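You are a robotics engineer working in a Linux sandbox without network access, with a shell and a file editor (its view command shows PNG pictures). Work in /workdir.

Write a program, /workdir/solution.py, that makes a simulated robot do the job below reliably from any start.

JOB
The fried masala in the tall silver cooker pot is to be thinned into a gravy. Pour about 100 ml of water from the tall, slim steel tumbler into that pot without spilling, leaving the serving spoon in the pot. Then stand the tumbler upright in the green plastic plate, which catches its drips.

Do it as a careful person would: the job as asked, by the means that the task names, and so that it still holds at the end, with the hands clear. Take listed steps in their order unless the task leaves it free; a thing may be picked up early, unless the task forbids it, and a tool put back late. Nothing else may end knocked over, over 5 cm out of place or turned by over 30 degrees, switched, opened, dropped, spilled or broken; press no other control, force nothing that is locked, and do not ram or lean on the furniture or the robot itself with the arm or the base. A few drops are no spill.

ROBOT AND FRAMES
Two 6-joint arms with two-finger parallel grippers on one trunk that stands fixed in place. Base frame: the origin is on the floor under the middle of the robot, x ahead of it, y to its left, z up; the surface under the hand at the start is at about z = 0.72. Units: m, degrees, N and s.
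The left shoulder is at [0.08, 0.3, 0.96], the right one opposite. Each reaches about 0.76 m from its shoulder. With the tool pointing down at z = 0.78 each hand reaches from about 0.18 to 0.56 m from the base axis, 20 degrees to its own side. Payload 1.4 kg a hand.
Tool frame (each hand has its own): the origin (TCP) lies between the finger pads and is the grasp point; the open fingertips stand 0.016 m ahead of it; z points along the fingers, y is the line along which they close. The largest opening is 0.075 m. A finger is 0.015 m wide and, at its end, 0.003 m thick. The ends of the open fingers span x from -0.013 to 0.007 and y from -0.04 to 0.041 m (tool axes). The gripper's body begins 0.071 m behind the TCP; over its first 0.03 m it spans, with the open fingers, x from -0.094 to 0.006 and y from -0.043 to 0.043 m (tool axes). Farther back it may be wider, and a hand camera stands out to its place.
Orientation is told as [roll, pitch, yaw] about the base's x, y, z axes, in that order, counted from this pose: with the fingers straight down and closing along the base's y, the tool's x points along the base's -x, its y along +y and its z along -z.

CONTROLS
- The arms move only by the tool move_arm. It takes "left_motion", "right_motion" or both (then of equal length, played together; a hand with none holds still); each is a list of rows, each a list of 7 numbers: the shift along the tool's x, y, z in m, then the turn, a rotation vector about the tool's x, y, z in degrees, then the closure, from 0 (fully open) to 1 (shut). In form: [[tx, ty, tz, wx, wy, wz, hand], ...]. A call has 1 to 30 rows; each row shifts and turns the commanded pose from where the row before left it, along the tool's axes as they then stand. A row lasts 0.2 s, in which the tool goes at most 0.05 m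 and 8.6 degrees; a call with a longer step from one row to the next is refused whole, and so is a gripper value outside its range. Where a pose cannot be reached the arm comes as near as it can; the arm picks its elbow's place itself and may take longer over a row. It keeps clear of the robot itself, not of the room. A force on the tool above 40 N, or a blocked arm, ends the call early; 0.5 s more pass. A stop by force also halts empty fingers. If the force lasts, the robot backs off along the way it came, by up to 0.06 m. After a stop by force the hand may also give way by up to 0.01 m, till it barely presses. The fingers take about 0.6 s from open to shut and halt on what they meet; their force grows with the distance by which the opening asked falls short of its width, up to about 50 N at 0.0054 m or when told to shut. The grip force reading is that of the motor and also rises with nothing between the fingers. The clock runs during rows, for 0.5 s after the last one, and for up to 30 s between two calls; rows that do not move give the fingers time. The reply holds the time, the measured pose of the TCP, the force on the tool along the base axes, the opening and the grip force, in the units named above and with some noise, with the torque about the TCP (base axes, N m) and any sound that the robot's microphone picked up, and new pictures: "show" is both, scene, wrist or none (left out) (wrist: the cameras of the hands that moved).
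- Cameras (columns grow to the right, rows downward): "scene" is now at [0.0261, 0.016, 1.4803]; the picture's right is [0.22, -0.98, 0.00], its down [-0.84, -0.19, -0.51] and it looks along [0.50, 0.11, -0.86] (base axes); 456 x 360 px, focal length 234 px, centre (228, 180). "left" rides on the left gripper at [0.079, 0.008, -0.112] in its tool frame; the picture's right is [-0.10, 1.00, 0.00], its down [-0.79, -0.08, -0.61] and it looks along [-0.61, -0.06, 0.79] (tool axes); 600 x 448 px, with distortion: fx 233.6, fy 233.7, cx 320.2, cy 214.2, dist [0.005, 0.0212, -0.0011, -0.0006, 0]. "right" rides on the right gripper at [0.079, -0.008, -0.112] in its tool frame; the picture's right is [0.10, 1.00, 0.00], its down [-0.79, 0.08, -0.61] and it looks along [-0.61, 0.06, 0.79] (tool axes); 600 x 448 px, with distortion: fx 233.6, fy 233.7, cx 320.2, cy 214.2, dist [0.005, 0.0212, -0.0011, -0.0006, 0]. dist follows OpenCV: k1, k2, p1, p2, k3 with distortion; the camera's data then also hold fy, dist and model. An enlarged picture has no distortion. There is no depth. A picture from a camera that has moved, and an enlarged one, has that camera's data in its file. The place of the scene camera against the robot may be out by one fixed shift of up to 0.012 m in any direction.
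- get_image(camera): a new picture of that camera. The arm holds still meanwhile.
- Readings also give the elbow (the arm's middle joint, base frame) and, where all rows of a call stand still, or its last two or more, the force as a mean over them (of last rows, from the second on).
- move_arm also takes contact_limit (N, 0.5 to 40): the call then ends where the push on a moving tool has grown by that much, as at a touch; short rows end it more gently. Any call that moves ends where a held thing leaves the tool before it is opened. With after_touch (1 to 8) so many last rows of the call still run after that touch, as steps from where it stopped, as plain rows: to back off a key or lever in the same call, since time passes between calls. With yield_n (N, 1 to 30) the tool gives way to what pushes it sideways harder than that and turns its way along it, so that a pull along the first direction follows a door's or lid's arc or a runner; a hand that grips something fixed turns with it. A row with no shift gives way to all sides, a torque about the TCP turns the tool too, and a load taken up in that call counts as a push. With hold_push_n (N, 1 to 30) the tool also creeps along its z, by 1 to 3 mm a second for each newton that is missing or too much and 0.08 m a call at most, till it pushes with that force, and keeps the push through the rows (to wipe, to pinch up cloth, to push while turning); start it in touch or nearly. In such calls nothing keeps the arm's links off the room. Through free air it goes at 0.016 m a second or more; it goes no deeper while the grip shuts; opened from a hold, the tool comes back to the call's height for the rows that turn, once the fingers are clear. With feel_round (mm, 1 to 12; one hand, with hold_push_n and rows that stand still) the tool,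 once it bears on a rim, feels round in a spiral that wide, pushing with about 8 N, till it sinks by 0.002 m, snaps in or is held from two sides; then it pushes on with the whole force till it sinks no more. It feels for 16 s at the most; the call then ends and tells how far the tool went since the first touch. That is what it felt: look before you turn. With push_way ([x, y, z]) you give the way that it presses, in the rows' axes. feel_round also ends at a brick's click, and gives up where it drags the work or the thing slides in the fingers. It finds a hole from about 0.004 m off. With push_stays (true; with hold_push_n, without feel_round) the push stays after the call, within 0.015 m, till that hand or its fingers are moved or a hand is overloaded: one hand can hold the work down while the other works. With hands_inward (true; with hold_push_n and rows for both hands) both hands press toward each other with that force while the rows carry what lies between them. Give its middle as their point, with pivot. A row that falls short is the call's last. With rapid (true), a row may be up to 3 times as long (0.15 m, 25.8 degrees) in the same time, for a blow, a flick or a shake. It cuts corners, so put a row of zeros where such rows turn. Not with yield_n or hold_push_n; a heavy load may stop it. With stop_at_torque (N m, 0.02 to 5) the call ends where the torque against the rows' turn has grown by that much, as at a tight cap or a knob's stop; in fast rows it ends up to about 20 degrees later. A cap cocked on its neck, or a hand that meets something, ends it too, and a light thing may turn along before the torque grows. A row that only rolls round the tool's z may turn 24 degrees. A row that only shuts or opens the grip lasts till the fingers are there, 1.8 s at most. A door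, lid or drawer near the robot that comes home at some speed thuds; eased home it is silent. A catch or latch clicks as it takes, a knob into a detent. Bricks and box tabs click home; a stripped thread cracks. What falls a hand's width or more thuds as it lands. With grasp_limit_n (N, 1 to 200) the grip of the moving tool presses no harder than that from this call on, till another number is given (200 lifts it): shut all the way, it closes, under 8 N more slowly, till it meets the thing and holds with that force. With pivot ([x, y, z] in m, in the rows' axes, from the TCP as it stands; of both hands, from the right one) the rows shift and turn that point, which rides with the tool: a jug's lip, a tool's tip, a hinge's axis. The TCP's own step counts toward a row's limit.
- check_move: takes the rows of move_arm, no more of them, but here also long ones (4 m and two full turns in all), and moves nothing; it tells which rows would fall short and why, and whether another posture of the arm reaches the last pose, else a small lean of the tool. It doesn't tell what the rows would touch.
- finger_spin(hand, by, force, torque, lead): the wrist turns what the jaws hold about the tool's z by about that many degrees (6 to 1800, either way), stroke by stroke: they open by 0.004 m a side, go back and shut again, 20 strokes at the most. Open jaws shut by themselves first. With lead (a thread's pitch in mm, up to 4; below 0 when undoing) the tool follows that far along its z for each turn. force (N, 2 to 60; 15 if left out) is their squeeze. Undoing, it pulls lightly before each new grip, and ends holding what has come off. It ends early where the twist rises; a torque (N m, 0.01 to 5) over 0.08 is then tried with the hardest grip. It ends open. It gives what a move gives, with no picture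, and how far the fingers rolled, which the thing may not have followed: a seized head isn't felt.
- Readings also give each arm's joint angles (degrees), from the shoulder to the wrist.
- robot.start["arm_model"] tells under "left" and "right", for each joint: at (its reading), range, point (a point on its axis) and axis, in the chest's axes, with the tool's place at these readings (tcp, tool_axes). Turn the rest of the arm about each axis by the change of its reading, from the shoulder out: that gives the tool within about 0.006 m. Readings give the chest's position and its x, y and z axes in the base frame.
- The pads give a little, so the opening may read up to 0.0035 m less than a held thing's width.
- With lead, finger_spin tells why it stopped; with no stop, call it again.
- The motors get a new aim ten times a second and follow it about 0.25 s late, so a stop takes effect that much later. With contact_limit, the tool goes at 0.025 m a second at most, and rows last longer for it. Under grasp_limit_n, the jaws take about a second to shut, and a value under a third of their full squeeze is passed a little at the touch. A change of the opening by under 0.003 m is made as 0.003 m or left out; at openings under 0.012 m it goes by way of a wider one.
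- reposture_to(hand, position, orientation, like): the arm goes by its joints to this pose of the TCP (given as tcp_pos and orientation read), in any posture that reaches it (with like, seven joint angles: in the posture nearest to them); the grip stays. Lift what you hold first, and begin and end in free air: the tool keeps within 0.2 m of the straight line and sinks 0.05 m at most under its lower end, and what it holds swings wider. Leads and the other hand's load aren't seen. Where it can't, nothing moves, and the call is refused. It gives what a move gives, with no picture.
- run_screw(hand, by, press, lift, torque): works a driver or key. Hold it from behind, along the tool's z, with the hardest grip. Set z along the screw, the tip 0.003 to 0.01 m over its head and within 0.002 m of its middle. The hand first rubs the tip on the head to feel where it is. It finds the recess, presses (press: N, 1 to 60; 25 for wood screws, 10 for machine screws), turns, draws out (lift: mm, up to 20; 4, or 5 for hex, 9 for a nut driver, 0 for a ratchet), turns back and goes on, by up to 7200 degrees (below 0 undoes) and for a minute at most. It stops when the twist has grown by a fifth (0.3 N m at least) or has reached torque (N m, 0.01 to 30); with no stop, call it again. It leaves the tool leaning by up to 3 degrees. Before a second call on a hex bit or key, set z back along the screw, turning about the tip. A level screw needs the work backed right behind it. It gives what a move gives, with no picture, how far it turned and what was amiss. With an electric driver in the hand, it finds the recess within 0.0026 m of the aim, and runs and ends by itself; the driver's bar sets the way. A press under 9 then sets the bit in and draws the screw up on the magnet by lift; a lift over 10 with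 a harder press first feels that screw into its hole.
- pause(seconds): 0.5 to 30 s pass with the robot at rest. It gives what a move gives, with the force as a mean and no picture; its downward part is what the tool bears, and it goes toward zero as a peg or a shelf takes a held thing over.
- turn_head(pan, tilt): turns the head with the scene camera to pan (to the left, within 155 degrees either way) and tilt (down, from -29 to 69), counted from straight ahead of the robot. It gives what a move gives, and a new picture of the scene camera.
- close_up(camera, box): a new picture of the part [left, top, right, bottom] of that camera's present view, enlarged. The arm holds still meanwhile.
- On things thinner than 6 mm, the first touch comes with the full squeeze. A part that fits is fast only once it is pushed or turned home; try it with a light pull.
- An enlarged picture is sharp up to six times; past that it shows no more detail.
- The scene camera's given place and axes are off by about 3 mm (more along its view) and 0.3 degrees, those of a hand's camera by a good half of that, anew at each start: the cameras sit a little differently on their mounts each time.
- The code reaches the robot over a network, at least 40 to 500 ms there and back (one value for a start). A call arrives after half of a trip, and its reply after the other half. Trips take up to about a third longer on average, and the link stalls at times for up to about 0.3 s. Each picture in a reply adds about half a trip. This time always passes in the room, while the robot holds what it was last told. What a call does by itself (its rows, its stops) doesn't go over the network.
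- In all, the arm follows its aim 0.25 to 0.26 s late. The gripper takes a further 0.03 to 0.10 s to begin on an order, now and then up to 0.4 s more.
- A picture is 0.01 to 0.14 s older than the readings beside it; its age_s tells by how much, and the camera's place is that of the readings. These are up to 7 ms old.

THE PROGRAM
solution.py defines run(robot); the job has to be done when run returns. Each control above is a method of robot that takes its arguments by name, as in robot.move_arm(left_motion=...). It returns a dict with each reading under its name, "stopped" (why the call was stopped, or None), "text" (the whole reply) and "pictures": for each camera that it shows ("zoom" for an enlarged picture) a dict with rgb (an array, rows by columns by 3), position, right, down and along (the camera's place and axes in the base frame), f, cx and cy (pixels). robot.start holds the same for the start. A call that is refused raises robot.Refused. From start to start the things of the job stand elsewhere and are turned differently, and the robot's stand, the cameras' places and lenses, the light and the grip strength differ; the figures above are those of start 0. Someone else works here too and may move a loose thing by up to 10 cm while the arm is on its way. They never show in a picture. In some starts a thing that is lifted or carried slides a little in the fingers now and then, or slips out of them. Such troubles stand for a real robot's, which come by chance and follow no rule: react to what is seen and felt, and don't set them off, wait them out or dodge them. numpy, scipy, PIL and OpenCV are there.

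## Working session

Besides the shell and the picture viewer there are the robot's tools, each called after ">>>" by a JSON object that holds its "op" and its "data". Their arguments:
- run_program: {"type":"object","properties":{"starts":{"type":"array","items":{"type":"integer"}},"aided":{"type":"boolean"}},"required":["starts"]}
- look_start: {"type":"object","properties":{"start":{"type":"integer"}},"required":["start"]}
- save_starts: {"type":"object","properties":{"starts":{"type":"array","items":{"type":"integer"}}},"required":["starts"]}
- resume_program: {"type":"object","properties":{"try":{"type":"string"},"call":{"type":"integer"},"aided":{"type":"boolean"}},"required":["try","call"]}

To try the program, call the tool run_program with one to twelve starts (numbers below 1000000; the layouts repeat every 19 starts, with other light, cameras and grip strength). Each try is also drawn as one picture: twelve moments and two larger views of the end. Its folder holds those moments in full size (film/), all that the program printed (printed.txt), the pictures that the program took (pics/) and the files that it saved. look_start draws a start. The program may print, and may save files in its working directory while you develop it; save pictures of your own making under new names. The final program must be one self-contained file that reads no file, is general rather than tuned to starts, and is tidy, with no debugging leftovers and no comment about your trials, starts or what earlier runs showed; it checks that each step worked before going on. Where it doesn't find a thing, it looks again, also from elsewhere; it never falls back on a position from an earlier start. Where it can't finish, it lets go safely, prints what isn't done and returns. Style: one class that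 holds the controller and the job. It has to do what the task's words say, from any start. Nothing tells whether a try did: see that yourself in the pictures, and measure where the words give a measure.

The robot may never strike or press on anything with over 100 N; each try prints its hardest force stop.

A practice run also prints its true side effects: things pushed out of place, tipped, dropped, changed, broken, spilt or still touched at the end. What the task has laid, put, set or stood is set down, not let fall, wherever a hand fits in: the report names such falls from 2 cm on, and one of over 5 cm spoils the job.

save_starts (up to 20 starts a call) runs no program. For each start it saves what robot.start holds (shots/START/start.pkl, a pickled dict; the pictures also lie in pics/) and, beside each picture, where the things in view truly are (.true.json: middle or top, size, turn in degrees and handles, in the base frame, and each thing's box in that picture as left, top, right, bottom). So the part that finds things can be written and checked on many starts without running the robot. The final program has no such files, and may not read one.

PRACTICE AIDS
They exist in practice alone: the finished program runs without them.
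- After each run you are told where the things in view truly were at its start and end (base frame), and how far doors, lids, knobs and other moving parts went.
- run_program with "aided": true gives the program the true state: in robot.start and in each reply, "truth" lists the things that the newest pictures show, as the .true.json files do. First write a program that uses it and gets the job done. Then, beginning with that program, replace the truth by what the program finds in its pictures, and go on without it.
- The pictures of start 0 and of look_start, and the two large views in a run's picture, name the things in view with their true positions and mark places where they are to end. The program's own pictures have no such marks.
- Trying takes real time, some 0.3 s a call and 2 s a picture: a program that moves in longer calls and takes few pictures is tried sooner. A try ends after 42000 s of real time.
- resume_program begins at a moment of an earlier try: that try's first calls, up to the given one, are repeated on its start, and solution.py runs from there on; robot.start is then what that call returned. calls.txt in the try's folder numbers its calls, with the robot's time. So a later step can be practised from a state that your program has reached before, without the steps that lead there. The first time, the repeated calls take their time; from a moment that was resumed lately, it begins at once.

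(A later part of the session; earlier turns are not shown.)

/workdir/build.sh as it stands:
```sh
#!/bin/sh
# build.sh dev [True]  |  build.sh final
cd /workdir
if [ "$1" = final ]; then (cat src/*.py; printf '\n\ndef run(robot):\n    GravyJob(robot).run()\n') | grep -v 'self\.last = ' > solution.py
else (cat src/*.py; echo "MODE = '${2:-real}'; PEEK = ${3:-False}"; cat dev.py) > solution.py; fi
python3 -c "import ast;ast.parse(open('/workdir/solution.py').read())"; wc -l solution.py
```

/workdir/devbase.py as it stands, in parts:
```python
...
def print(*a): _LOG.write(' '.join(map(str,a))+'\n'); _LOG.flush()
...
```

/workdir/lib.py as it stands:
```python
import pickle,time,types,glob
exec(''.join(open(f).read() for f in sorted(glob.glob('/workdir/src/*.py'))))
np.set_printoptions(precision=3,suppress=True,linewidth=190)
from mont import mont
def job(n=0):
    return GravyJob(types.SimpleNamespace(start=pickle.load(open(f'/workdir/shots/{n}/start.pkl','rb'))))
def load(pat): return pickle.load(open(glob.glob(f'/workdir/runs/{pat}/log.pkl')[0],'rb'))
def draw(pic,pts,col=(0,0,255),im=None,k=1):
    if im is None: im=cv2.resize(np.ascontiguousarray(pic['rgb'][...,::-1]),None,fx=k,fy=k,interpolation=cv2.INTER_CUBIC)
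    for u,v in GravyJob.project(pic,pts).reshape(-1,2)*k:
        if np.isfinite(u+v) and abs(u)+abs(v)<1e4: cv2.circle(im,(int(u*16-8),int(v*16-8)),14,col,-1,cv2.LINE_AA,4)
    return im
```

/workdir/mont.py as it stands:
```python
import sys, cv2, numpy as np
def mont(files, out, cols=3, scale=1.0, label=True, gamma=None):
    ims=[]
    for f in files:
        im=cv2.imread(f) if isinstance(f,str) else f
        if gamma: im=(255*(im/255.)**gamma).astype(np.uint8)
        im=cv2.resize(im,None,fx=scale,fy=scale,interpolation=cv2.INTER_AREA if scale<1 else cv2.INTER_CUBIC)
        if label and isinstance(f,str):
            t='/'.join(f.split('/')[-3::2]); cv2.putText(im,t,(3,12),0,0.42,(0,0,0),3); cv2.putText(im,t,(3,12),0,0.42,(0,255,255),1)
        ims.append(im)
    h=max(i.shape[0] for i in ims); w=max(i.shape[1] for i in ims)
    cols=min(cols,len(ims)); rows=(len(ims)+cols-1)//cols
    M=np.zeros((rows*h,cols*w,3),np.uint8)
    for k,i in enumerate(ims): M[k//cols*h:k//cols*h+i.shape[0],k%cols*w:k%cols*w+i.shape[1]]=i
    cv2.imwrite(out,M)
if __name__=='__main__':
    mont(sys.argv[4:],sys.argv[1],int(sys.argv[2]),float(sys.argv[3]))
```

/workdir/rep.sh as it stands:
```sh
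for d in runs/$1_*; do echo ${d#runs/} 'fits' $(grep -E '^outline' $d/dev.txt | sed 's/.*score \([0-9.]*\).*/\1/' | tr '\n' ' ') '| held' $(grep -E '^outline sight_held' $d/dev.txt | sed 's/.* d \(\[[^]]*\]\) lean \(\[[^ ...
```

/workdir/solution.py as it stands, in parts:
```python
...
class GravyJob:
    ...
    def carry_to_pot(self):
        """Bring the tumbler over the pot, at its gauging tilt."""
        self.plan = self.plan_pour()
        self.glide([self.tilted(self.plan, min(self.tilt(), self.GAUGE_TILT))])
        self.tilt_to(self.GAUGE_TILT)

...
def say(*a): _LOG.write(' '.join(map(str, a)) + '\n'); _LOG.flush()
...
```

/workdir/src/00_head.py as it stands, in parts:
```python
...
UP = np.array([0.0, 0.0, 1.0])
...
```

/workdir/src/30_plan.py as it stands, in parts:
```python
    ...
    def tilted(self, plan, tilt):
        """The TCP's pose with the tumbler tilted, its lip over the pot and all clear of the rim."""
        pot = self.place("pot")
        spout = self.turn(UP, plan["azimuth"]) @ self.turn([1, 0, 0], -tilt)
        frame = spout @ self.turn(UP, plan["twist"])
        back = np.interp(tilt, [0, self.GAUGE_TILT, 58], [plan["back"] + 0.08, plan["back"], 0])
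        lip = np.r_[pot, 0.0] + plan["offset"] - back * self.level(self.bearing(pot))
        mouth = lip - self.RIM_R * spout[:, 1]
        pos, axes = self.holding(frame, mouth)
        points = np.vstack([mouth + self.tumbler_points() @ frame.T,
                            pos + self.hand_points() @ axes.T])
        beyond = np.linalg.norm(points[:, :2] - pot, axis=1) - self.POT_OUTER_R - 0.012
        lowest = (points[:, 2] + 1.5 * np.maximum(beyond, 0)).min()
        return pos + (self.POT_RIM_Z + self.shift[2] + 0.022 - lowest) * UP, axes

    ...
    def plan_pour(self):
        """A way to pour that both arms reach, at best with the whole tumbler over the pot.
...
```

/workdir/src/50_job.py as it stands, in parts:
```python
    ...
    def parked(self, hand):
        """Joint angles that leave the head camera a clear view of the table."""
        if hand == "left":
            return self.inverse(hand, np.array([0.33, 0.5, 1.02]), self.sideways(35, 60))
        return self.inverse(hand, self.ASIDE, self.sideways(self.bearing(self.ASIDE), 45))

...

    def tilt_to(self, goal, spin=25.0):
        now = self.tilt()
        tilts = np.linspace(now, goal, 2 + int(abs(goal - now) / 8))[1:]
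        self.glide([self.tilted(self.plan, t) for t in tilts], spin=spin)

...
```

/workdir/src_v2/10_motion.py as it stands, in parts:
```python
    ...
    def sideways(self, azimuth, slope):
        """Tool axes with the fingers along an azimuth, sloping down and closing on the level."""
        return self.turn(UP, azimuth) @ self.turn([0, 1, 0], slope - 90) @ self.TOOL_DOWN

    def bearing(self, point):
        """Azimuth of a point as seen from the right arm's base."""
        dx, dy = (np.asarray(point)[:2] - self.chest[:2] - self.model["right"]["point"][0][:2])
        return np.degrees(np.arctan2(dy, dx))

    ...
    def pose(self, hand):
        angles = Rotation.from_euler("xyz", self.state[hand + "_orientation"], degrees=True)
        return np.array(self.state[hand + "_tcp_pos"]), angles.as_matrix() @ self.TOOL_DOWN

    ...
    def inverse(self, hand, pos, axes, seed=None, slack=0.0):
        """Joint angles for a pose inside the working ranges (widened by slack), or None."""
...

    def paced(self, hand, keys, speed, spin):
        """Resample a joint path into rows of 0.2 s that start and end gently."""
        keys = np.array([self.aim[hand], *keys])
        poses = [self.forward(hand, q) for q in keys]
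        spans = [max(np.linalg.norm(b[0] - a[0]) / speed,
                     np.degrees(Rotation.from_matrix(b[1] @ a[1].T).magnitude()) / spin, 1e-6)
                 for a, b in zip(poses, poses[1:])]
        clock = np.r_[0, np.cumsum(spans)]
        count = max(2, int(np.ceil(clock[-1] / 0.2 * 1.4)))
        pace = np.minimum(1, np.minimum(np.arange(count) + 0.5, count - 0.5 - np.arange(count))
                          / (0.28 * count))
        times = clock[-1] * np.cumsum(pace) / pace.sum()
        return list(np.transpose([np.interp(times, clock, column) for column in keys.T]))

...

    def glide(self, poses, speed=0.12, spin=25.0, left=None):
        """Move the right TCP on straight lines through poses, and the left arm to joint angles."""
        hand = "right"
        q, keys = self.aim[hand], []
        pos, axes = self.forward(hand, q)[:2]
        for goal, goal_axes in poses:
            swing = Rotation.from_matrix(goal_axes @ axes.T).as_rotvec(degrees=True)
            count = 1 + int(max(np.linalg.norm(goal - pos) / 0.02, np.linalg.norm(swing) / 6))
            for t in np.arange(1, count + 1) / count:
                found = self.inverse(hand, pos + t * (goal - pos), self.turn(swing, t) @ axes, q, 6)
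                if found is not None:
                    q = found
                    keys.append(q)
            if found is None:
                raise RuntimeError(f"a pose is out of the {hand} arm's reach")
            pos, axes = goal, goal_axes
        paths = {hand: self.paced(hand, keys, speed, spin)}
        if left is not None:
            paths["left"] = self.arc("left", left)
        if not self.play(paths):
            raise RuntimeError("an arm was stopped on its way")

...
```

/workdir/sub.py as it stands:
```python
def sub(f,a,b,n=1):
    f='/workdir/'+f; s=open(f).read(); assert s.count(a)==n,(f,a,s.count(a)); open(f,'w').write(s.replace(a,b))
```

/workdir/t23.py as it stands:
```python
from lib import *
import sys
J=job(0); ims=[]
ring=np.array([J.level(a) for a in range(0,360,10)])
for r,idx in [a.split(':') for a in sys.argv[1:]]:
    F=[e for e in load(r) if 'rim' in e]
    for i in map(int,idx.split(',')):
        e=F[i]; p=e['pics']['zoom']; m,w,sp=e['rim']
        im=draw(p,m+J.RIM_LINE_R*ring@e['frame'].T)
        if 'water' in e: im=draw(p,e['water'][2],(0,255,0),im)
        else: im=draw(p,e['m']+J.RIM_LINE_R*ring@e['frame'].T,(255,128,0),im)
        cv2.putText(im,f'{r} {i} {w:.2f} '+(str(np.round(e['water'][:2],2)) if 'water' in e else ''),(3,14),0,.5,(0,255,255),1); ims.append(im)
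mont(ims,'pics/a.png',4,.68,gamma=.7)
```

```bash
cd /workdir; sh rep.sh 019
```

```text
019_start26 fits 0.33 0.62 0.65 0.56 0.56 0.56 0.54 0.54 0.49 0.57 | held [ 1.4 0. -0.2][-0.4 -2.2] [-2. 0.2 1.1][-0.4 2.6] [ 0.8 -0.2 -0.2][-0.3 0.2] [-0.3 0.4 0.2][ 0.2 -0.1] [ 0.1 -1.3 -0.5][-0. -0.4] | way 0 letgo 0 stop 0 | water 127.5 0.82 ;126.9 0.81 ;goal 82.23 reached 82.76;124.5 0.42 ;35.6 0.48 ;goal 83.92 reached 83.96;27.2 0.42 ; TIP at 58.4 TIP at 81.8 END at 123.0
019_start27 fits 0.43 0.62 0.54 0.4 0.56 0.63 0.55 0.57 0.63 | held [-2.1 -0.2 1.8][0.7 3.2] [ 0.9 0.6 -0.2][ 0.9 -4.2] [ 0.1 0.2 -0.1][0.1 0.2] [ 0.2 -0.8 0.4][-0.1 -0.6] | way 1 letgo 0 stop 0 | water 128.8 0.87 ;128.0 0.88 ;goal 82.01 reached 82.03;28.2 0.54 ; TIP at 65.1 END at 107.0
019_start28 fits 0.35 0.5 0.57 0.5 0.53 0.46 0.56 0.51 0.56 | held [ 1.1 -1.6 1.8][ 1.3 -0.4] [2. 0.5 0. ][-0.7 1. ] [-0.8 -0.1 -0.3][-0.3 1.7] [-0.5 -0.4 1. ][ 0. -1.9] | way 1 letgo 0 stop 0 | water 134.6 0.79 ;134.5 0.81 ;goal 80.89 reached 80.99;41.7 0.42 ; TIP at 69.5 END at 112.4
019_start29 fits 0.38 0.57 0.61 0.58 0.54 0.51 0.5 0.46 0.55 | held [ 1. -0.6 0.7][0.5 0.5] [ 0. 0.3 -0. ][-0.1 -0.1] [-0.6 -0.5 4.6][-0.1 -1.9] [ 0.5 -0.1 -2. ][-0.1 -0. ] | way 0 letgo 0 stop 0 | water 136.5 0.81 ;136.1 0.81 ;goal 80.58 reached 80.47;40.3 0.49 ; TIP at 56.4 END at 95.4
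```

```bash
cd /workdir; grep -A22 -m1 'outline sight_held' runs/018_start35/dev.txt | cut -c1-215; echo; grep -A5 -m1 '^plan' runs/018_start16/dev.txt | cut -c1-215; python3 t23.py 019_start26:5,7,9 019_start27:5 019_start28:5 019_start29:5 018_start35:0,1
```

```text
outline sight_held d [-0.1  1.6  0.1] lean [-0.9  0.1] score 0.68 tool [-52.9   2.9 -16.9] mouth [ 0.553  -0.0015  0.897 ] true [0.572, -0.003, 0.809] 1
  glide t=44.1 p=[0.5567 0.0008 0.9852] err=[ 0.7 -0.8 -5.6] rot=[-0.2  0.3  0.1] dq=[-0.22  0.52  0.25 -0.44 -0.33 -0.04] q=[ 31.  25. 106. -28.  91.   4.] w=0.0612
plan [0.5638 0.2585] {'azimuth': np.float64(52.93605354547432), 'twist': 15, 'back': 0.0, 'offset': array([-0.039 ,  0.0015,  0.    ])}
  glide t=47.0 p=[0.5003 0.177  0.9726] err=[ 0.2 -1.1  1.7] rot=[ 0.2  0.2 -0.3] dq=[ 0.01 -0.26  0.2  -0.07  0.21  0.36] q=[ 41.  44.  79. -18.  62.  -3.] w=0.0612
  glide t=50.2 p=[0.5755 0.222  0.9862] err=[ 0.8  2.7 12.8] rot=[ 1.8 -1.  -0. ] dq=[ 0.13 -0.6  -0.14 -1.39 -0.08  0.54] q=[ 46.  67.  29.  13.  81. -44.] w=0.0612
  inspect pot [0.588  0.2413] [0.5919 0.2453] score 0.67 LENIENT
outline sight_held d [-6.2  4.7 -8.4] lean [-0.7 -0.3] score 0.39 tool [-42.7   8.2 -19.9] mouth [0.5414 0.2329 1.0179] true [0.581, 0.203, 0.902] 42
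   rim [  1.    6.4 -31.4] 0.7
   rim [-0.2 -0.   0.5] 0.8
water 128.7 score 0.79 eps [4.4 1.6] D 0.243 true tilt 43
   rim [  2.    5.9 -31.2] 0.69
   rim [-0.2 -0.   0.3] 0.8
water 128.0 score 0.76 eps [4.4 1.5] D 0.203 true tilt 43
  inspect pot [0.588  0.2413] [0.5889 0.2413] score 0.65 LENIENT
plan [0.5638 0.2585] {'azimuth': np.float64(43.93605354547432), 'twist': 15, 'back': 0.02, 'offset': array([-0.039 ,  0.0015,  0.    ])}
  glide t=67.9 p=[0.5556 0.2036 0.9639] err=[ -1.4  -1.3 -17.5] rot=[-1.5  1.9  0.3] dq=[-0.04  1.41 -0.79  1.69 -0.51  0.22] q=[ 48.  59.  45.   9.  91. -40.] w=0.0611
  glide t=69.0 p=[0.5574 0.2061 0.9709] err=[  0.4   1.2 -10.5] rot=[-0.4  0.9  0.3] dq=[-0.04  1.41 -1.09  0.69 -0.51  0.22] q=[ 48.  59.  45.   8.  91. -40.] w=0.0611
  inspect pot [0.588  0.2413] [0.589  0.2449] score 0.6 LENIENT
TIP at 69.0
  glide t=70.4 p=[0.5669 0.2163 0.9692] err=[-0.5  0.1 -5.7] rot=[ 0.3  0.6 -0.1] dq=[-0.04  0.15  0.76 -0.6  -0.19  0.6 ] q=[ 50.  66.  34.  11.  97. -48.] w=0.0611
  glide t=71.8 p=[0.5574 0.2069 0.9873] err=[0.4 2.  5.8] rot=[ 0.9 -0.6  0.3] dq=[ 0.06 -0.2  -0.16 -0.83 -0.31  0.02] q=[ 48.  58.  46.   6.  92. -40.] w=0.0611
swing 0 room 0.036
  glide t=82.2 p=[ 0.5392 -0.2454  0.8588] err=[-0.5  0.8 -1.8] rot=[-0.   0.6  0.1] dq=[ 0.02 -0.01 -0.11  0.77 -0.16 -0.  ] q=[  4.  31. 138. -65.  86.   5.] w=0.0611

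plan [0.5651 0.2609] {'azimuth': np.float64(43.97748573276982), 'twist': 15, 'back': 0.0, 'offset': array([-0.039 ,  0.0015,  0.    ])}
  glide t=50.4 p=[0.4945 0.1755 0.9718] err=[-0.7 -1.3  0.8] rot=[ 0.3  0.1 -0.4] dq=[ 0.06 -0.37  0.62 -0.5   0.35  0.43] q=[ 44.  40.  84. -21.  75.  -0.] w=0.0614
  glide t=53.7 p=[0.5676 0.2126 0.9722] err=[-1.4 -1.3 -1.1] rot=[0.  0.7 0. ] dq=[ 0.   -0.42  0.62  0.29 -0.25  0.53] q=[ 48.  64.  36.  11.  92. -42.] w=0.0614
  inspect pot [0.5785 0.2537] [0.5774 0.256 ] score 0.59 LENIENT
outline sight_held d [-0.   1.1 -0.7] lean [-0.1  0.5] score 0.57 tool [-54.    1.7 -17.5] mouth [0.5391 0.2373 1.0146] true [0.583, 0.2, 0.935] 44
   rim [  0.6   6.4 -39.1] 0.72
```

View /workdir/pics/a.png

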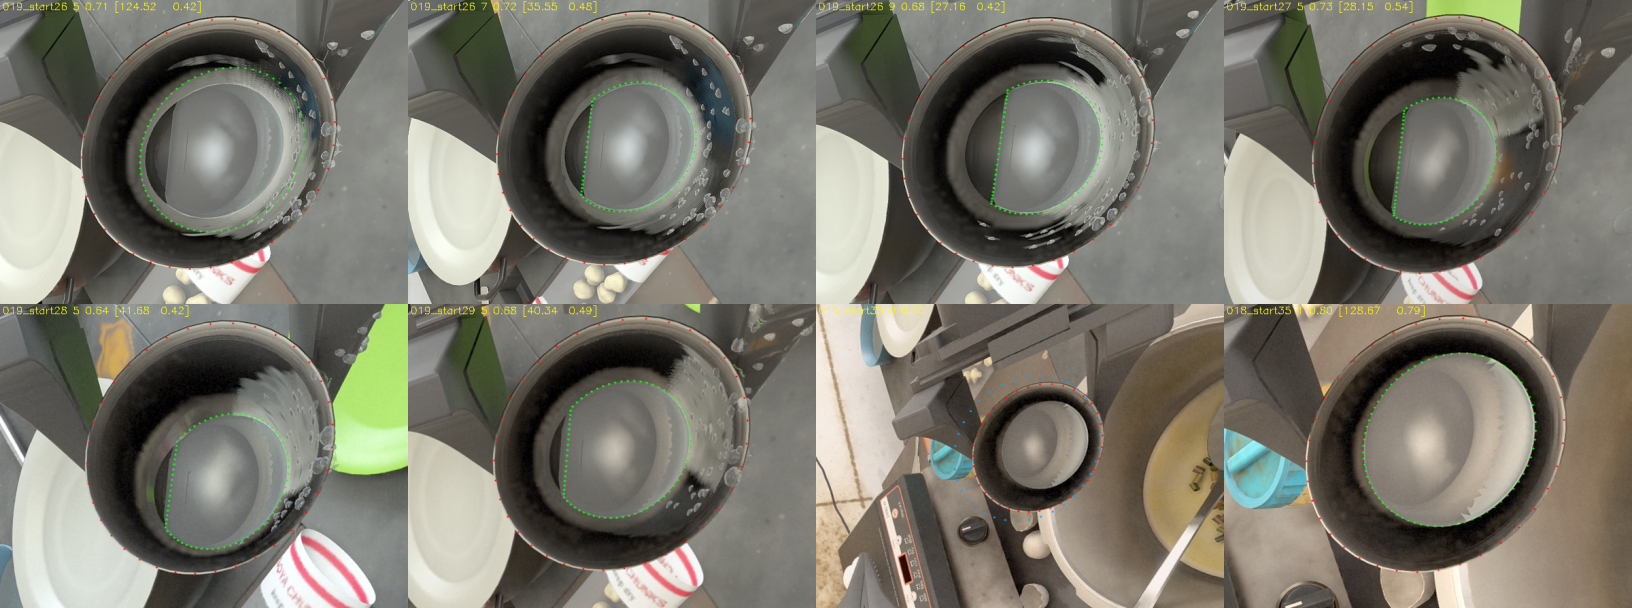

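```bash
cd /workdir; python3 - <<'E'
from lib import *
for r in ('018_start35','018_start16'):
  for e in load(r):
    T=[t for t in (e['truth'] or []) if t['name']=='steel tumbler']
    if e['held'] is not None and T and e['read']['right_tcp_pos'][1]>0.1: print(r,e['read']['time'],e['cam'],e['via'][2],e['read']['right_tcp_pos'],e['read']['right_joint angles'],e['read']['right_contact_force'],T[0]['centre'],T[0].get('tilt'),T[0].get('size'))
E
ls runs/018_start35/film runs/018_start35/pics | tr '\n' ' '
```

```text
018_start35 50.2 scene inspect [0.5755, 0.222, 0.9862] [45.7, 67.3, 0.0, 28.9, 12.6, 80.8, -44.3] [-10.4, -10.6, -3.6] [0.581, 0.204, 0.899] 42 [0.066, 0.063, 0.128]
018_start35 50.2 right fit_outline [0.5755, 0.222, 0.9862] [45.7, 67.3, 0.0, 28.9, 12.6, 80.8, -44.3] [-10.4, -10.6, -3.6] [0.581, 0.203, 0.902] 42 [0.066, 0.063, 0.128]
018_start35 56.0 left gauge [0.5735, 0.221, 0.9825] [45.7, 67.3, 0.0, 29.0, 13.6, 80.7, -44.3] [-9.1, -9.3, -3.6] [0.586, 0.209, 0.946] 43 [0.066, 0.063, 0.128]
018_start35 56.0 left gauge [0.5735, 0.221, 0.9825] [45.7, 67.3, 0.0, 29.0, 13.6, 80.7, -44.3] [-9.1, -9.3, -3.6] [0.585, 0.209, 0.946] 43 [0.066, 0.063, 0.128]
018_start35 59.6 left gauge [0.5735, 0.2211, 0.9825] [45.7, 67.3, 0.0, 28.9, 13.7, 80.7, -44.3] [-7.8, -8.5, -3.4] [0.585, 0.209, 0.946] 43 [0.066, 0.063, 0.128]
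018_start35 59.6 left gauge [0.5735, 0.2211, 0.9825] [45.7, 67.3, 0.0, 28.9, 13.7, 80.7, -44.3] [-7.8, -8.5, -3.4] [0.585, 0.209, 0.946] 43 [0.066, 0.063, 0.128]
018_start35 59.6 scene inspect [0.5735, 0.2211, 0.9825] [45.7, 67.3, 0.0, 28.9, 13.7, 80.7, -44.3] [-7.8, -8.5, -3.4] [0.585, 0.209, 0.946] 43 [0.066, 0.063, 0.128]
018_start35 69.0 scene inspect [0.5574, 0.2061, 0.9709] [48.1, 59.4, 0.0, 45.0, 7.6, 91.3, -39.8] [11.7, 12.9, -1.8] [0.574, 0.197, 0.934] 43 [0.066, 0.063, 0.128]
018_start16 53.7 scene inspect [0.5676, 0.2126, 0.9722] [48.2, 64.5, 0.0, 35.6, 11.3, 92.4, -41.5] [-10.8, -14.2, -3.8] [0.582, 0.2, 0.933] 44 [0.066, 0.063, 0.128]
018_start16 53.7 right fit_outline [0.5676, 0.2126, 0.9722] [48.2, 64.5, 0.0, 35.6, 11.3, 92.4, -41.5] [-10.8, -14.2, -3.8] [0.583, 0.2, 0.935] 44 [0.066, 0.063, 0.128]
018_start16 60.2 left gauge [0.5673, 0.2129, 0.9722] [48.2, 64.5, 0.0, 35.6, 11.3, 92.4, -41.5] [-8.0, -9.3, -3.4] [0.583, 0.201, 0.937] 44 [0.066, 0.063, 0.128]
018_start16 60.2 left gauge [0.5673, 0.2129, 0.9722] [48.2, 64.5, 0.0, 35.6, 11.3, 92.4, -41.5] [-8.0, -9.3, -3.4] [0.583, 0.201, 0.937] 44 [0.066, 0.063, 0.128]
018_start16 64.2 left gauge [0.5673, 0.2131, 0.9727] [48.2, 64.5, 0.0, 35.5, 11.3, 92.4, -41.5] [-5.5, -4.7, -3.4] [0.583, 0.201, 0.937] 44 [0.066, 0.063, 0.128]
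018_start16 64.2 left gauge [0.5673, 0.2131, 0.9727] [48.2, 64.5, 0.0, 35.5, 11.3, 92.4, -41.5] [-5.5, -4.7, -3.4] [0.583, 0.201, 0.937] 44 [0.066, 0.063, 0.128]
018_start16 64.2 scene inspect [0.5673, 0.2131, 0.9727] [48.2, 64.5, 0.0, 35.5, 11.3, 92.4, -41.5] [-5.5, -4.7, -3.4] [0.582, 0.201, 0.937] 44 [0.066, 0.063, 0.128]
runs/018_start35/film: 00_0s.png 01_6s.png 02_8s.png 03_15s.png 04_28s.png 05_33s.png 06_47s.png 07_56s.png 08_68s.png 09_84s.png 10_90s.png 11_97s.png  runs/018_start35/pics: 000_left.json 000_left.png 000_right.json 000_right.png 000_scene.json 000_scene.png 003_scene.json 003_scene.png 004_scene.json 004_scene.png 005_zoom.json 005_zoom.png 006_zoom.json 006_zoom.png 007_scene.json 007_scene.png 008_zoom.json 008_zoom.png 009_zoom.json 009_zoom.png 010_scene.json 010_scene.png 011_zoom.json 011_zoom.png 012_zoom.json 012_zoom.png 014_zoom.json 014_zoom.png 015_zoom.json 015_zoom.png 017_zoom.json 017_zoom.png 018_zoom.json 018_zoom.png 020_zoom.json 020_zoom.png 021_zoom.json 021_zoom.png 023_zoom.json 023_zoom.png 026_zoom.json 026_zoom.png 031_zoom.json 031_zoom.png 034_zoom.json 034_zoom.png 039_zoom.json 039_zoom.png 044_zoom.json 044_zoom.png 045_zoom.json 045_zoom.png 048_zoom.json 048_zoom.png 049_zoom.json 049_zoom.png 051_zoom.json 051_zoom.png 052_zoom.json 052_zoom.png 053_zoom.json 053_zoom.png 059_zoom.json 059_zoom.png 065_zoom.json 065_zoom.png 066_zoom.json 066_zoom.png 075_zoom.json 075_zoom.png 076_zoom.json 076_zoom.png 077_zoom.json 077_zoom.png 078_zoom.json 078_zoom.png 079_zoom.json 079_zoom.png 
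```

```bash
cd /workdir; ls runs/018_start35/pics | grep png | tail -14 | tr '\n' ' '; ls runs/018_start16/pics | grep png | tail -16| tr '\n' ' '; sed -n 30,46p runs/018_start35/calls.txt | cut -c1-150; python3 - <<'E'
from lib import *
ims=[]
for r in ('018_start35','018_start16'):
  L=[e for e in load(r) if e['held'] is not None and e['read']['right_tcp_pos'][1]>0.1]
  S=[e for e in L if e['cam']=='scene']
  for e in (S[0],S[1],L[1]): ims.append(cv2.resize(np.ascontiguousarray(e['pics']['zoom']['rgb'][...,::-1]),(600,460)))
mont(ims,'pics/a.png',3,.85)
E
```

```text
045_zoom.png 048_zoom.png 049_zoom.png 051_zoom.png 052_zoom.png 053_zoom.png 059_zoom.png 065_zoom.png 066_zoom.png 075_zoom.png 076_zoom.png 077_zoom.png 078_zoom.png 079_zoom.png 034_zoom.png 039_zoom.png 045_zoom.png 046_zoom.png 049_zoom.png 050_zoom.png 052_zoom.png 053_zoom.png 055_zoom.png 061_zoom.png 062_zoom.png 071_zoom.png 072_zoom.png 073_zoom.png 074_zoom.png 075_zoom.png 30 33.5 s close_up
31 36.9 s move_arm
32 38.1 s move_arm
33 39.9 s move_arm
34 40.1 s close_up
35 44.1 s move_arm
36 47.0 s move_arm
37 50.2 s move_arm
38 50.4 s close_up
39 50.6 s close_up
40 56.0 s move_arm
41 56.1 s close_up
42 57.1 s close_up
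43 59.6 s move_arm
44 59.7 s close_up
45 60.6 s close_up
46 62.2 s close_up
```

View /workdir/pics/a.png

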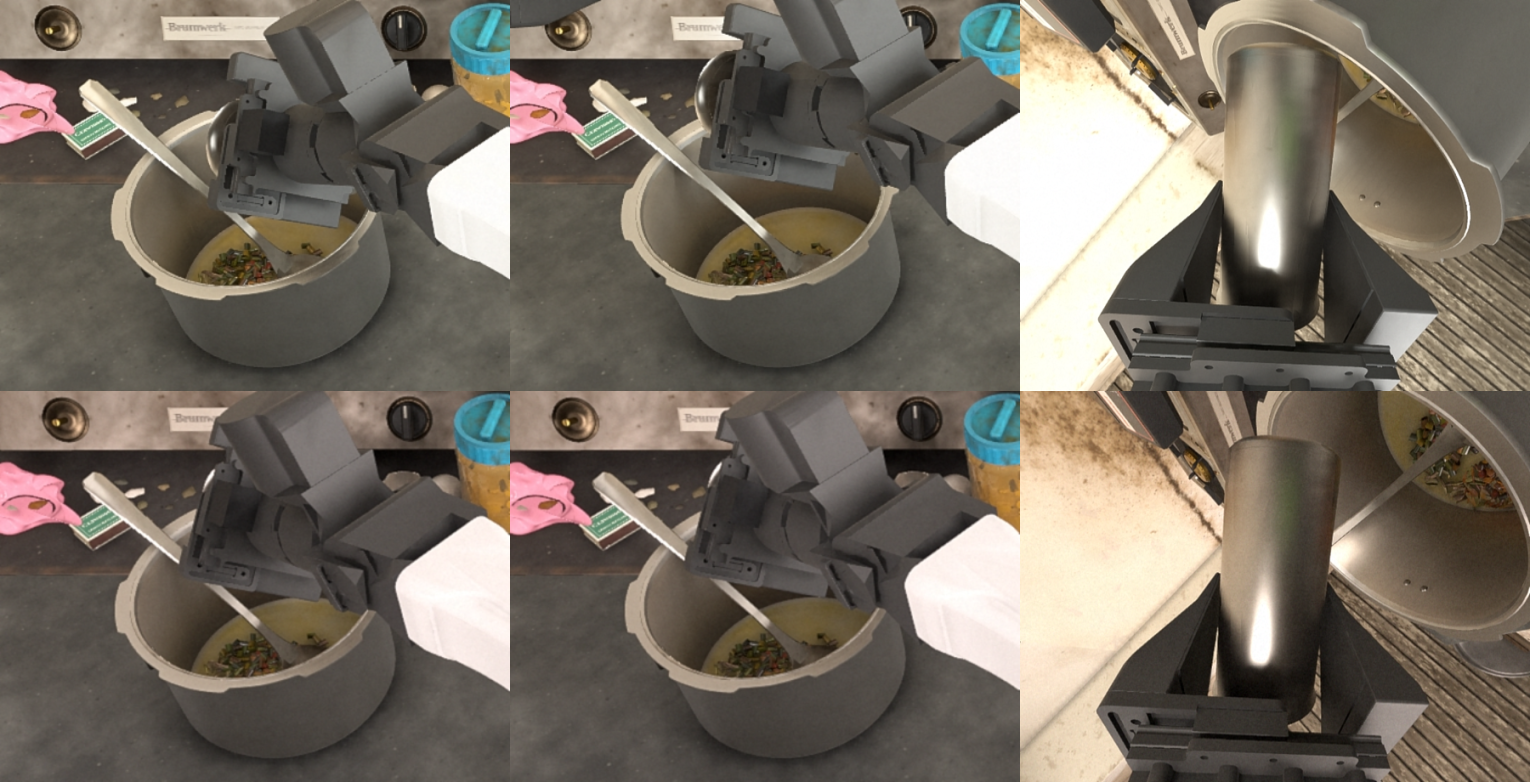

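```bash
cd /workdir; python3 - <<'E'
from lib import *
J=job(0)
for d in sorted(glob.glob('runs/01[789]_*')):
  L=pickle.load(open(d+'/log.pkl','rb')); o=[]
  for e in L:
    if e['cam']=='right' and e['held'] is not None:
        J.state=e['read']; p,R=J.pose('right'); pic=e['pics']['zoom']
        o.append(((pic['position']-p-R@[0.079,-0.008,-0.112])*1000).round().astype(int).tolist()+[pic.get('age_s')])
  print(d[5:],o)
E
cat runs/018_start35/pics/053_zoom.json | head -c 900
```

```text
017_start11 [[0, -1, -1, 0.105], [-1, -1, -2, 0.113], [0, 0, -1, 0.097]]
017_start13 [[-1, 0, 0, 0.074], [-1, 0, -1, 0.078], [-1, 0, 0, 0.078]]
017_start14 [[-1, 0, -1, 0.113], [-1, 0, -1, 0.096], [-1, 0, -1, 0.097]]
017_start15 [[0, 0, -1, 0.117], [0, 0, -1, 0.113], [0, 0, 0, 0.136]]
017_start16 [[0, 0, 0, 0.108], [0, 0, -1, 0.104], [0, 0, 0, 0.111]]
017_start19 [[-1, 1, -1, 0.045], [0, 0, -1, 0.023], [0, 0, 0, 0.025]]
017_start20 [[0, 0, 0, 0.047], [-1, 0, -1, 0.02], [-1, 1, 0, 0.04]]
017_start21 [[0, 0, -1, 0.032], [-1, 0, -1, 0.033], [-1, 0, -1, 0.043]]
017_start22 [[0, 0, 0, 0.109], [-1, 0, -1, 0.131], [-1, 0, 0, 0.108]]
017_start23 [[0, 0, -1, 0.034], [0, 0, -1, 0.03], [0, 0, -1, 0.042]]
017_start37 [[-1, 1, -1, 0.043], [-1, 0, -1, 0.022], [0, 1, -1, 0.026]]
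017_start8 [[0, 0, 0, 0.021], [-1, 0, -1, 0.016], [0, 0, -1, 0.041]]
018_start13 [[-1, 0, -1, 0.097], [-1, 0, -1, 0.086], [-1, 0, -1, 0.095]]
018_start16 [[-1, 0, -1, 0.102], [-1, -1, -2, 0.111], [-1, 0, 0, 0.11]]
018_start23 [[0, 0, -1, 0.053], [0, 0, -1, 0.035], [0, 0, -1, 0.048]]
018_start24 [[-1, 0, -1, 0.114], [-1, 0, -1, 0.112], [0, 0, -1, 0.127]]
018_start25 [[0, 1, -1, 0.039], [0, 0, -1, 0.052], [0, 0, -1, 0.034]]
018_start35 [[-1, 0, -1, 0.026], [-3, -2, -6, 0.051], [-1, 0, -1, 0.032]]
019_start26 [[-1, 0, -1, 0.036], [-1, -1, -1, 0.043], [0, 0, -1, 0.016], [-1, 0, -1, 0.038], [0, 0, -1, 0.047]]
019_start27 [[0, 0, -1, 0.044], [0, 0, -1, 0.028], [0, 0, -1, 0.019], [0, 0, -1, 0.024]]
019_start28 [[0, 0, -1, 0.03], [0, 0, -1, 0.053], [0, -1, -1, 0.027], [0, -1, -1, 0.043]]
019_start29 [[-1, 1, 0, 0.039], [0, 0, -1, 0.046], [-1, 0, -1, 0.034], [-1, 1, -1, 0.052]]
{"position": [0.0365, -0.0001, 1.4899], "right": [-0.0011, -1.0, 0.0], "down": [-0.7891, 0.0009, -0.6143], "along": [0.6143, -0.0007, -0.7891], "f": 906.7, "cx": 487.4, "cy": 227.6, "age_s": 0.033}
```

```bash
cd /workdir; ./build.sh dev dry; cat > e8.py <<'E'

class Probe(Logged):
    def series(s, n=8):
        for k in range(n):
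            r = s.robot.get_image(camera='right')
            t = [t for t in r['truth'] if t['name'] == 'steel tumbler']
            say('   series', r.get('time'), r['pictures']['right'].get('age_s'), np.round(r['pictures']['right']['position'], 4), t and (t[0]['centre'], t[0].get('tilt')))
    def tilt_to(s, goal, spin=25.0):
        super().tilt_to(goal, spin); s.series()
    def pour(s):
        s.carry_to_pot(); s.series(6); s.tilt_to(55); s.tilt_to(30); s.tilt_to(45); raise SystemExit
def run(robot):
    J = Probe(robot)
    try: J.run()
    except SystemExit: pass
E
cat e8.py >> solution.py
```

```text
1043 solution.py
```

>>> {"op": "run_program", "data": {"starts": [35], "aided": true}}

```text
start 35: the program ran to its end; ended at 63 s after 79 calls; force stops 0; side effects: steel tumbler is still touched; picture: runs/020_start35/film.png
truly, at the start (base frame, m): steel tumbler middle [0.573, -0.004, 0.784], turned -100.0 degrees; pressure cooker pot middle [0.58, 0.25, 0.788], turned 90.0 degrees; green plastic plate middle [0.553, -0.247, 0.729], turned -162.0 degrees; steel serving spoon middle [0.597, 0.282, 0.812], turned 61.0 degrees; eggshell half middle [0.729, 0.109, 0.732], turned -150.0 degrees; aluminium cover plate middle [0.808, -0.265, 0.801], turned -90.0 degrees; eggshell half middle [0.763, 0.143, 0.732], turned 160.0 degrees; black iron pot middle [0.808, -0.265, 0.764], turned -90.0 degrees
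truly, at the end (base frame, m): steel tumbler middle [0.608, 0.188, 0.94], turned -70.0 degrees; pressure cooker pot middle [0.58, 0.25, 0.788], turned 90.0 degrees; green plastic plate middle [0.553, -0.247, 0.729], turned -162.0 degrees; steel serving spoon middle [0.597, 0.282, 0.812], turned 61.0 degrees; blue jar lid middle [0.798, 0.061, 0.838], turned -90.0 degrees; turmeric jar middle [0.798, 0.061, 0.781], turned -90.0 degrees; minus key middle [0.909, 0.233, 0.9], slid to -0.0 (shut 0.0, open 0.002); eggshell half middle [0.848, 0.281, 0.732], turned -90.0 degrees; soya chunk middle [0.769, -0.082, 0.728], turned -171.0 degrees; soya chunk middle [0.747, -0.101, 0.727], turned -88.0 degrees; soya chunk middle [0.789, -0.083, 0.727], turned 52.0 degrees; open soya chunk packet middle [0.785, -0.096, 0.734]; soya chunk middle [0.763, -0.109, 0.729], turned -148.0 degrees; matchbox middle [0.772, 0.478, 0.727], turned -42.0 degrees; soya chunk middle [0.789, -0.104, 0.728], turned 108.0 degrees; soya chunk middle [0.821, -0.085, 0.728], turned -47.0 degrees
truly, parts that move: black gas knob turns from 0 (shut) to 160 (open) degrees: 0 at the start, 0 to 0 on the way, 0 at the end; minus key slides from 0 (shut) to 2 (open) mm: -0 at the start, -0 to -0 on the way, -0 at the end
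```

```bash
cd /workdir; grep -A60 -m1 '^plan' runs/020_start35/dev.txt | cut -c1-190
```

```text
plan [0.588  0.2413] {'azimuth': np.float64(50.70516189047446), 'twist': 12, 'back': 0.0, 'offset': array([-0.0424, -0.0034,  0.    ])}
  glide t=47.0 p=[0.5215 0.1603 0.9701] err=[ 0.7 -0.7  1. ] rot=[ 0.1 -0.1 -0. ] dq=[-0.07 -0.1  -0.16  0.08 -0.13  0.04] q=[ 40.  43.  77. -14.  67.  -4.] w=0.0612
  glide t=50.2 p=[0.5964 0.1981 0.9754] err=[-0.1  0.6  4.3] rot=[ 1.  -0.2  0.2] dq=[-0.09 -0.59  0.89 -1.11 -0.39  0.51] q=[ 44.  66.  33.  10.  85. -44.] w=0.0612
   series None 0.045 [0.5583 0.0656 0.9574] ([0.606, 0.185, 0.918], 44)
   series None 0.045 [0.5583 0.0658 0.9586] ([0.607, 0.187, 0.928], 44)
   series None 0.035 [0.5583 0.0659 0.9587] ([0.608, 0.188, 0.937], 44)
   series None 0.024 [0.559  0.0664 0.9616] ([0.609, 0.188, 0.942], 44)
   series None 0.048 [0.5594 0.0662 0.9622] ([0.609, 0.188, 0.942], 44)
   series None 0.038 [0.5595 0.0661 0.9622] ([0.609, 0.188, 0.942], 44)
   series None 0.027 [0.5595 0.0661 0.9622] ([0.609, 0.188, 0.942], 44)
   series None 0.027 [0.5595 0.0661 0.9622] ([0.609, 0.188, 0.942], 44)
   series None 0.04 [0.5595 0.0661 0.9622] ([0.609, 0.188, 0.942], 44)
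   series None 0.03 [0.5595 0.0661 0.9622] ([0.609, 0.188, 0.942], 44)
   series None 0.054 [0.5595 0.0661 0.9622] ([0.609, 0.188, 0.942], 44)
   series None 0.033 [0.5595 0.0661 0.9622] ([0.609, 0.188, 0.942], 44)
   series None 0.023 [0.5595 0.0661 0.9622] ([0.609, 0.188, 0.942], 44)
   series None 0.037 [0.5595 0.0662 0.9622] ([0.609, 0.188, 0.942], 44)
  glide t=54.1 p=[0.5989 0.1961 0.9552] err=[  0.9  -0.2 -10.3] rot=[-0.4  1.3  0.4] dq=[-0.23  1.47 -1.69  1.49 -0.7   0.37] q=[ 45.  67.  36.   7.  89. -53.] w=0.0612
   series None 0.032 [0.5627 0.0625 0.9509] ([0.613, 0.186, 0.915], 54)
   series None 0.032 [0.5626 0.0625 0.9506] ([0.613, 0.185, 0.915], 54)
   series None 0.022 [0.5625 0.0618 0.95  ] ([0.613, 0.185, 0.915], 54)
   series None 0.045 [0.5624 0.062  0.9504] ([0.613, 0.185, 0.915], 54)
   series None 0.035 [0.5624 0.062  0.9505] ([0.613, 0.185, 0.915], 54)
   series None 0.025 [0.5624 0.062  0.9505] ([0.613, 0.186, 0.915], 54)
   series None 0.025 [0.5622 0.0621 0.9507] ([0.613, 0.186, 0.915], 54)
   series None 0.048 [0.5622 0.0621 0.9507] ([0.613, 0.186, 0.915], 54)
  glide t=57.9 p=[0.5732 0.1835 0.9714] err=[ 0.4  0.9 -3.9] rot=[-0.3  0.1 -0. ] dq=[ 0.12  0.67 -0.61  0.24  0.11 -0.08] q=[ 42.  56.  51.   3.  79. -31.] w=0.0612
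   series None 0.053 [0.5333 0.0557 0.9485] ([0.588, 0.181, 0.944], 30)
   series None 0.043 [0.5331 0.0551 0.9472] ([0.587, 0.18, 0.938], 30)
   series None 0.033 [0.5327 0.0548 0.946 ] ([0.587, 0.18, 0.937], 30)
   series None 0.022 [0.5327 0.0548 0.946 ] ([0.587, 0.18, 0.937], 30)
   series None 0.046 [0.5327 0.0547 0.946 ] ([0.587, 0.18, 0.937], 30)
   series None 0.035 [0.5327 0.0547 0.946 ] ([0.587, 0.18, 0.937], 30)
   series None 0.025 [0.5327 0.0547 0.946 ] ([0.587, 0.18, 0.937], 30)
   series None 0.025 [0.5327 0.0547 0.946 ] ([0.587, 0.18, 0.937], 30)
  glide t=61.1 p=[0.596  0.1996 0.9789] err=[-0.5  2.1  7.8] rot=[ 1.  -0.5  0.5] dq=[ 0.01 -0.39 -0.11 -0.61 -0.59  0.31] q=[ 44.  66.  32.  10.  85. -44.] w=0.0612
   series None 0.054 [0.5593 0.0665 0.9608] ([0.605, 0.185, 0.917], 44)
   series None 0.054 [0.5584 0.0652 0.957 ] ([0.606, 0.185, 0.921], 44)
   series None 0.044 [0.5587 0.0654 0.9576] ([0.607, 0.187, 0.93], 44)
   series None 0.023 [0.5591 0.0659 0.9595] ([0.608, 0.188, 0.939], 44)
   series None 0.033 [0.5591 0.0661 0.9607] ([0.608, 0.188, 0.94], 44)
   series None 0.023 [0.5591 0.0661 0.9607] ([0.608, 0.188, 0.94], 44)
   series None 0.046 [0.5591 0.0662 0.9607] ([0.608, 0.188, 0.94], 44)
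   series None 0.036 [0.5592 0.0662 0.9607] ([0.608, 0.188, 0.94], 44)
```

```bash
cd /workdir; cat > t26.py <<'E'
from lib import *
J=job(0); J.aim={h:J.parked(h) for h in J.aim}
R=J.sideways(0,21); J.held=(R.T@np.array([.004,0,.056]),R.T)
J.seen_at={'plate':np.array([.5,-.2])}
for x,y in [(.53,.2),(.53,.25),(.58,.15),(.58,.2),(.58,.25),(.63,.2),(.63,.25),(.645,.255)]:
    J.seen_at['pot']=np.array([x,y]); p=J.plan_pour(); q=None
    print(x,y,'swing',round(p['azimuth']-J.bearing((x,y))),'twist',p['twist'],'back',p['back'],p['offset'])
    o=[]
    for t in (0,30,45,52,58,66,75,83):
        pose=J.tilted(p,t); q=J.inverse('right',*pose,q); o.append(f"{t}:{q[1]:.0f},{q[2]:.0f},{q[3]:.0f} z{pose[0][2]:.3f}")
    print('    ',' | '.join(o))
E
python3 t26.py
```

```text
0.53 0.2 swing 5 twist 15 back 0.0 [-0.039  0.002  0.   ]
     0:31,98,-16 z0.949 | 30:40,79,-4 z0.956 | 45:47,71,-3 z0.951 | 52:47,73,-6 z0.947 | 58:48,74,-9 z0.943 | 66:49,76,-14 z0.936 | 75:51,78,-20 z0.927 | 83:54,80,-26 z0.922
0.53 0.25 swing 5 twist 15 back 0.0 [-0.039  0.     0.   ]
     0:39,85,-11 z0.949 | 30:50,63,4 z0.956 | 45:58,51,7 z0.951 | 52:58,53,3 z0.947 | 58:58,55,-0 z0.943 | 66:59,58,-5 z0.936 | 75:61,61,-12 z0.927 | 83:62,62,-17 z0.922
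0.58 0.15 swing 5 twist 15 back 0.0 [-0.039  0.006  0.   ]
     0:31,97,-16 z0.949 | 30:41,79,-3 z0.956 | 45:47,70,-2 z0.951 | 52:48,72,-5 z0.947 | 58:48,74,-8 z0.943 | 66:50,76,-13 z0.936 | 75:52,78,-20 z0.927 | 83:54,79,-25 z0.922
0.58 0.2 swing 5 twist 15 back 0.0 [-0.039  0.004  0.   ]
     0:38,86,-11 z0.949 | 30:49,64,3 z0.956 | 45:57,52,6 z0.951 | 52:57,55,3 z0.947 | 58:57,57,-1 z0.943 | 66:58,59,-6 z0.936 | 75:60,62,-12 z0.927 | 83:62,64,-18 z0.922
0.58 0.25 swing 5 twist 12 back 0.0 [-0.042 -0.004  0.   ]
     0:44,77,-8 z0.949 | 30:57,50,7 z0.956 | 45:69,31,13 z0.951 | 52:68,36,9 z0.947 | 58:68,39,4 z0.943 | 66:68,43,-2 z0.937 | 75:69,46,-8 z0.928 | 83:71,48,-14 z0.922
0.63 0.2 swing 5 twist 12 back 0.0 [-0.043 -0.     0.   ]
     0:44,76,-8 z0.949 | 30:58,49,7 z0.956 | 45:70,29,14 z0.951 | 52:69,34,9 z0.947 | 58:68,38,5 z0.943 | 66:68,42,-1 z0.937 | 75:70,45,-8 z0.928 | 83:71,47,-14 z0.922
0.63 0.25 swing 5 twist 4 back 0.0 [-0.049 -0.031  0.   ]
     0:45,75,-8 z0.949 | 30:59,50,1 z0.956 | 45:71,31,5 z0.951 | 52:70,36,-0 z0.947 | 58:70,39,-5 z0.943 | 66:71,42,-11 z0.937 | 75:73,45,-18 z0.928 | 83:75,45,-23 z0.930
0.645 0.255 swing 5 twist 0 back 0.02 [-0.049 -0.041  0.   ]
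     0:42,81,-13 z0.940 | 30:55,60,-6 z0.956 | 45:64,48,-7 z0.951 | 52:69,42,-7 z0.947 | 58:74,35,-7 z0.943 | 66:75,38,-14 z0.936 | 75:78,40,-22 z0.925 | 83:79,40,-26 z0.927
```

```bash
cd /workdir; python3 - <<'E'
from sub import sub
sub('src/10_motion.py','''    def paced(self, hand, keys, speed, spin):''','''    def paced(self, hand, keys, speed, spin, joint_speed=60.0):''')
sub('src/10_motion.py','''        clock = np.r_[0, np.cumsum(spans)]''','''        bends = np.abs(np.diff(keys[:, :3], axis=0)).max(axis=1)
        clock = np.r_[0, np.cumsum(np.maximum(spans, bends / joint_speed))]''')
sub('src/10_motion.py','def glide(self, poses, speed=0.12, spin=25.0, left=None):','def glide(self, poses, speed=0.12, spin=25.0, joint_speed=60.0, left=None):')
sub('src/10_motion.py','self.paced(hand, keys, speed, spin)}','self.paced(hand, keys, speed, spin, joint_speed)}')
sub('src/50_job.py','''    def tilt_to(self, goal, spin=25.0):
''','''    def tilt_to(self, goal, spin=25.0):
        """Tilt over the pot; the joints go slowly, as the hand dips while the arm stretches fast."""
''')
sub('src/50_job.py','for t in tilts], spin=spin)','for t in tilts], spin=spin, joint_speed=9.0)')
sub('src/30_plan.py','''        return pos + (self.POT_RIM_Z + self.shift[2] + 0.022 - lowest) * UP, axes''','''        gap = np.interp(tilt, [self.GAUGE_TILT, 62], [0.038, 0.022])
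        return pos + (self.POT_RIM_Z + self.shift[2] + gap - lowest) * UP, axes''')
E
python3 t26.py | tail -10; python3 t5.py | head -18 | cut -c1-140; ./build.sh dev real
```

```text
0.58 0.2 swing 5 twist 15 back 0.0 [-0.039  0.004  0.   ]
     0:37,84,-8 z0.965 | 30:49,61,6 z0.972 | 45:57,49,9 z0.967 | 52:57,53,4 z0.957 | 58:57,56,0 z0.947 | 66:58,59,-6 z0.936 | 75:60,62,-12 z0.927 | 83:62,64,-18 z0.922
0.58 0.25 swing 5 twist 12 back 0.02 [-0.042 -0.004  0.   ]
     0:38,83,-8 z0.965 | 30:50,59,5 z0.972 | 45:59,47,7 z0.967 | 52:63,43,6 z0.957 | 58:67,38,5 z0.947 | 66:68,43,-2 z0.937 | 75:69,46,-8 z0.928 | 83:71,48,-14 z0.922
0.63 0.2 swing 5 twist 12 back 0.02 [-0.043 -0.     0.   ]
     0:38,82,-8 z0.965 | 30:51,58,5 z0.972 | 45:59,46,8 z0.967 | 52:64,42,7 z0.957 | 58:68,37,6 z0.947 | 66:68,42,-1 z0.937 | 75:70,45,-8 z0.928 | 83:71,47,-14 z0.922
0.63 0.25 swing 5 twist 4 back 0.02 [-0.049 -0.031  0.   ]
     0:39,81,-9 z0.965 | 30:52,59,-1 z0.972 | 45:61,48,-1 z0.967 | 52:65,43,-3 z0.957 | 58:70,39,-4 z0.947 | 66:71,42,-11 z0.937 | 75:73,45,-18 z0.928 | 83:75,45,-23 z0.930
0.645 0.255 swing 5 twist 0 back 0.02 [-0.049 -0.041  0.   ]
     0:41,80,-10 z0.956 | 30:54,58,-3 z0.972 | 45:63,45,-4 z0.967 | 52:68,40,-6 z0.957 | 58:74,34,-7 z0.947 | 66:75,38,-14 z0.936 | 75:78,40,-22 z0.925 | 83:79,40,-26 z0.927
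{'left': array([-36.753,  -3.673, 101.355,  52.334,  89.123,  -1.516]), 'right': array([-23.569,   3.585, 107.533,  23.882,  89.995,  -0.007
0.53 0.15 swing 5 twist 15 back 0.0 [-0.039  0.004  0.   ] [True, True, True, True] lipz [np.float64(0.932), np.float64(0.915), np.float64(0
0.53 0.2 swing 5 twist 15 back 0.0 [-0.039  0.002  0.   ] [True, True, True, True] lipz [np.float64(0.932), np.float64(0.915), np.float64(0.
0.53 0.25 swing 5 twist 15 back 0.0 [-0.039  0.     0.   ] [True, True, True, True] lipz [np.float64(0.932), np.float64(0.915), np.float64(0
0.58 0.15 swing 5 twist 15 back 0.0 [-0.039  0.006  0.   ] [True, True, True, True] lipz [np.float64(0.932), np.float64(0.915), np.float64(0
0.58 0.2 swing 5 twist 15 back 0.0 [-0.039  0.004  0.   ] [True, True, True, True] lipz [np.float64(0.932), np.float64(0.915), np.float64(0.
0.58 0.25 swing 5 twist 12 back 0.02 [-0.042 -0.004  0.   ] [True, True, True, True] lipz [np.float64(0.932), np.float64(0.916), np.float64(
0.6 0.265 swing 5 twist 8 back 0.02 [-0.048 -0.024  0.   ] [True, True, True, True] lipz [np.float64(0.933), np.float64(0.916), np.float64(0
0.63 0.15 swing 5 twist 15 back 0.0 [-0.038  0.008  0.   ] [True, True, True, True] lipz [np.float64(0.932), np.float64(0.915), np.float64(0
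0.63 0.2 swing 5 twist 12 back 0.02 [-0.043 -0.     0.   ] [True, True, True, True] lipz [np.float64(0.932), np.float64(0.916), np.float64(0
0.645 0.215 swing 5 twist 8 back 0.0 [-0.049 -0.02   0.   ] [True, True, True, True] lipz [np.float64(0.933), np.float64(0.916), np.float64(
0.63 0.25 swing 5 twist 4 back 0.02 [-0.049 -0.031  0.   ] [True, True, True, True] lipz [np.float64(0.933), np.float64(0.916), np.float64(0
0.68 0.15 swing 14 twist 10 back 0.02 [-0.046 -0.004  0.   ] [True, True, True, True] lipz [np.float64(0.933), np.float64(0.916), np.float64
0.45 0.15 swing 5 twist 15 back 0.0 [-0.039  0.001  0.   ] [True, True, True, True] lipz [np.float64(0.932), np.float64(0.915), np.float64(0
0.48 0.3 swing 5 twist 15 back 0.0 [-0.039 -0.003  0.   ] [True, True, True, True] lipz [np.float64(0.932), np.float64(0.915), np.float64(0.
0.55 0.33 swing 5 twist 4 back 0.02 [-0.044 -0.038  0.   ] [True, True, True, True] lipz [np.float64(0.933), np.float64(0.916), np.float64(0
0.56 0.07 swing 5 twist 15 back 0.0 [-0.038  0.009  0.   ] [True, True, True, True] lipz [np.float64(0.932), np.float64(0.915), np.float64(0
-0.15 [35, 35, 25, 0, -55, 45, -35, 0, 0]
1046 solution.py
```

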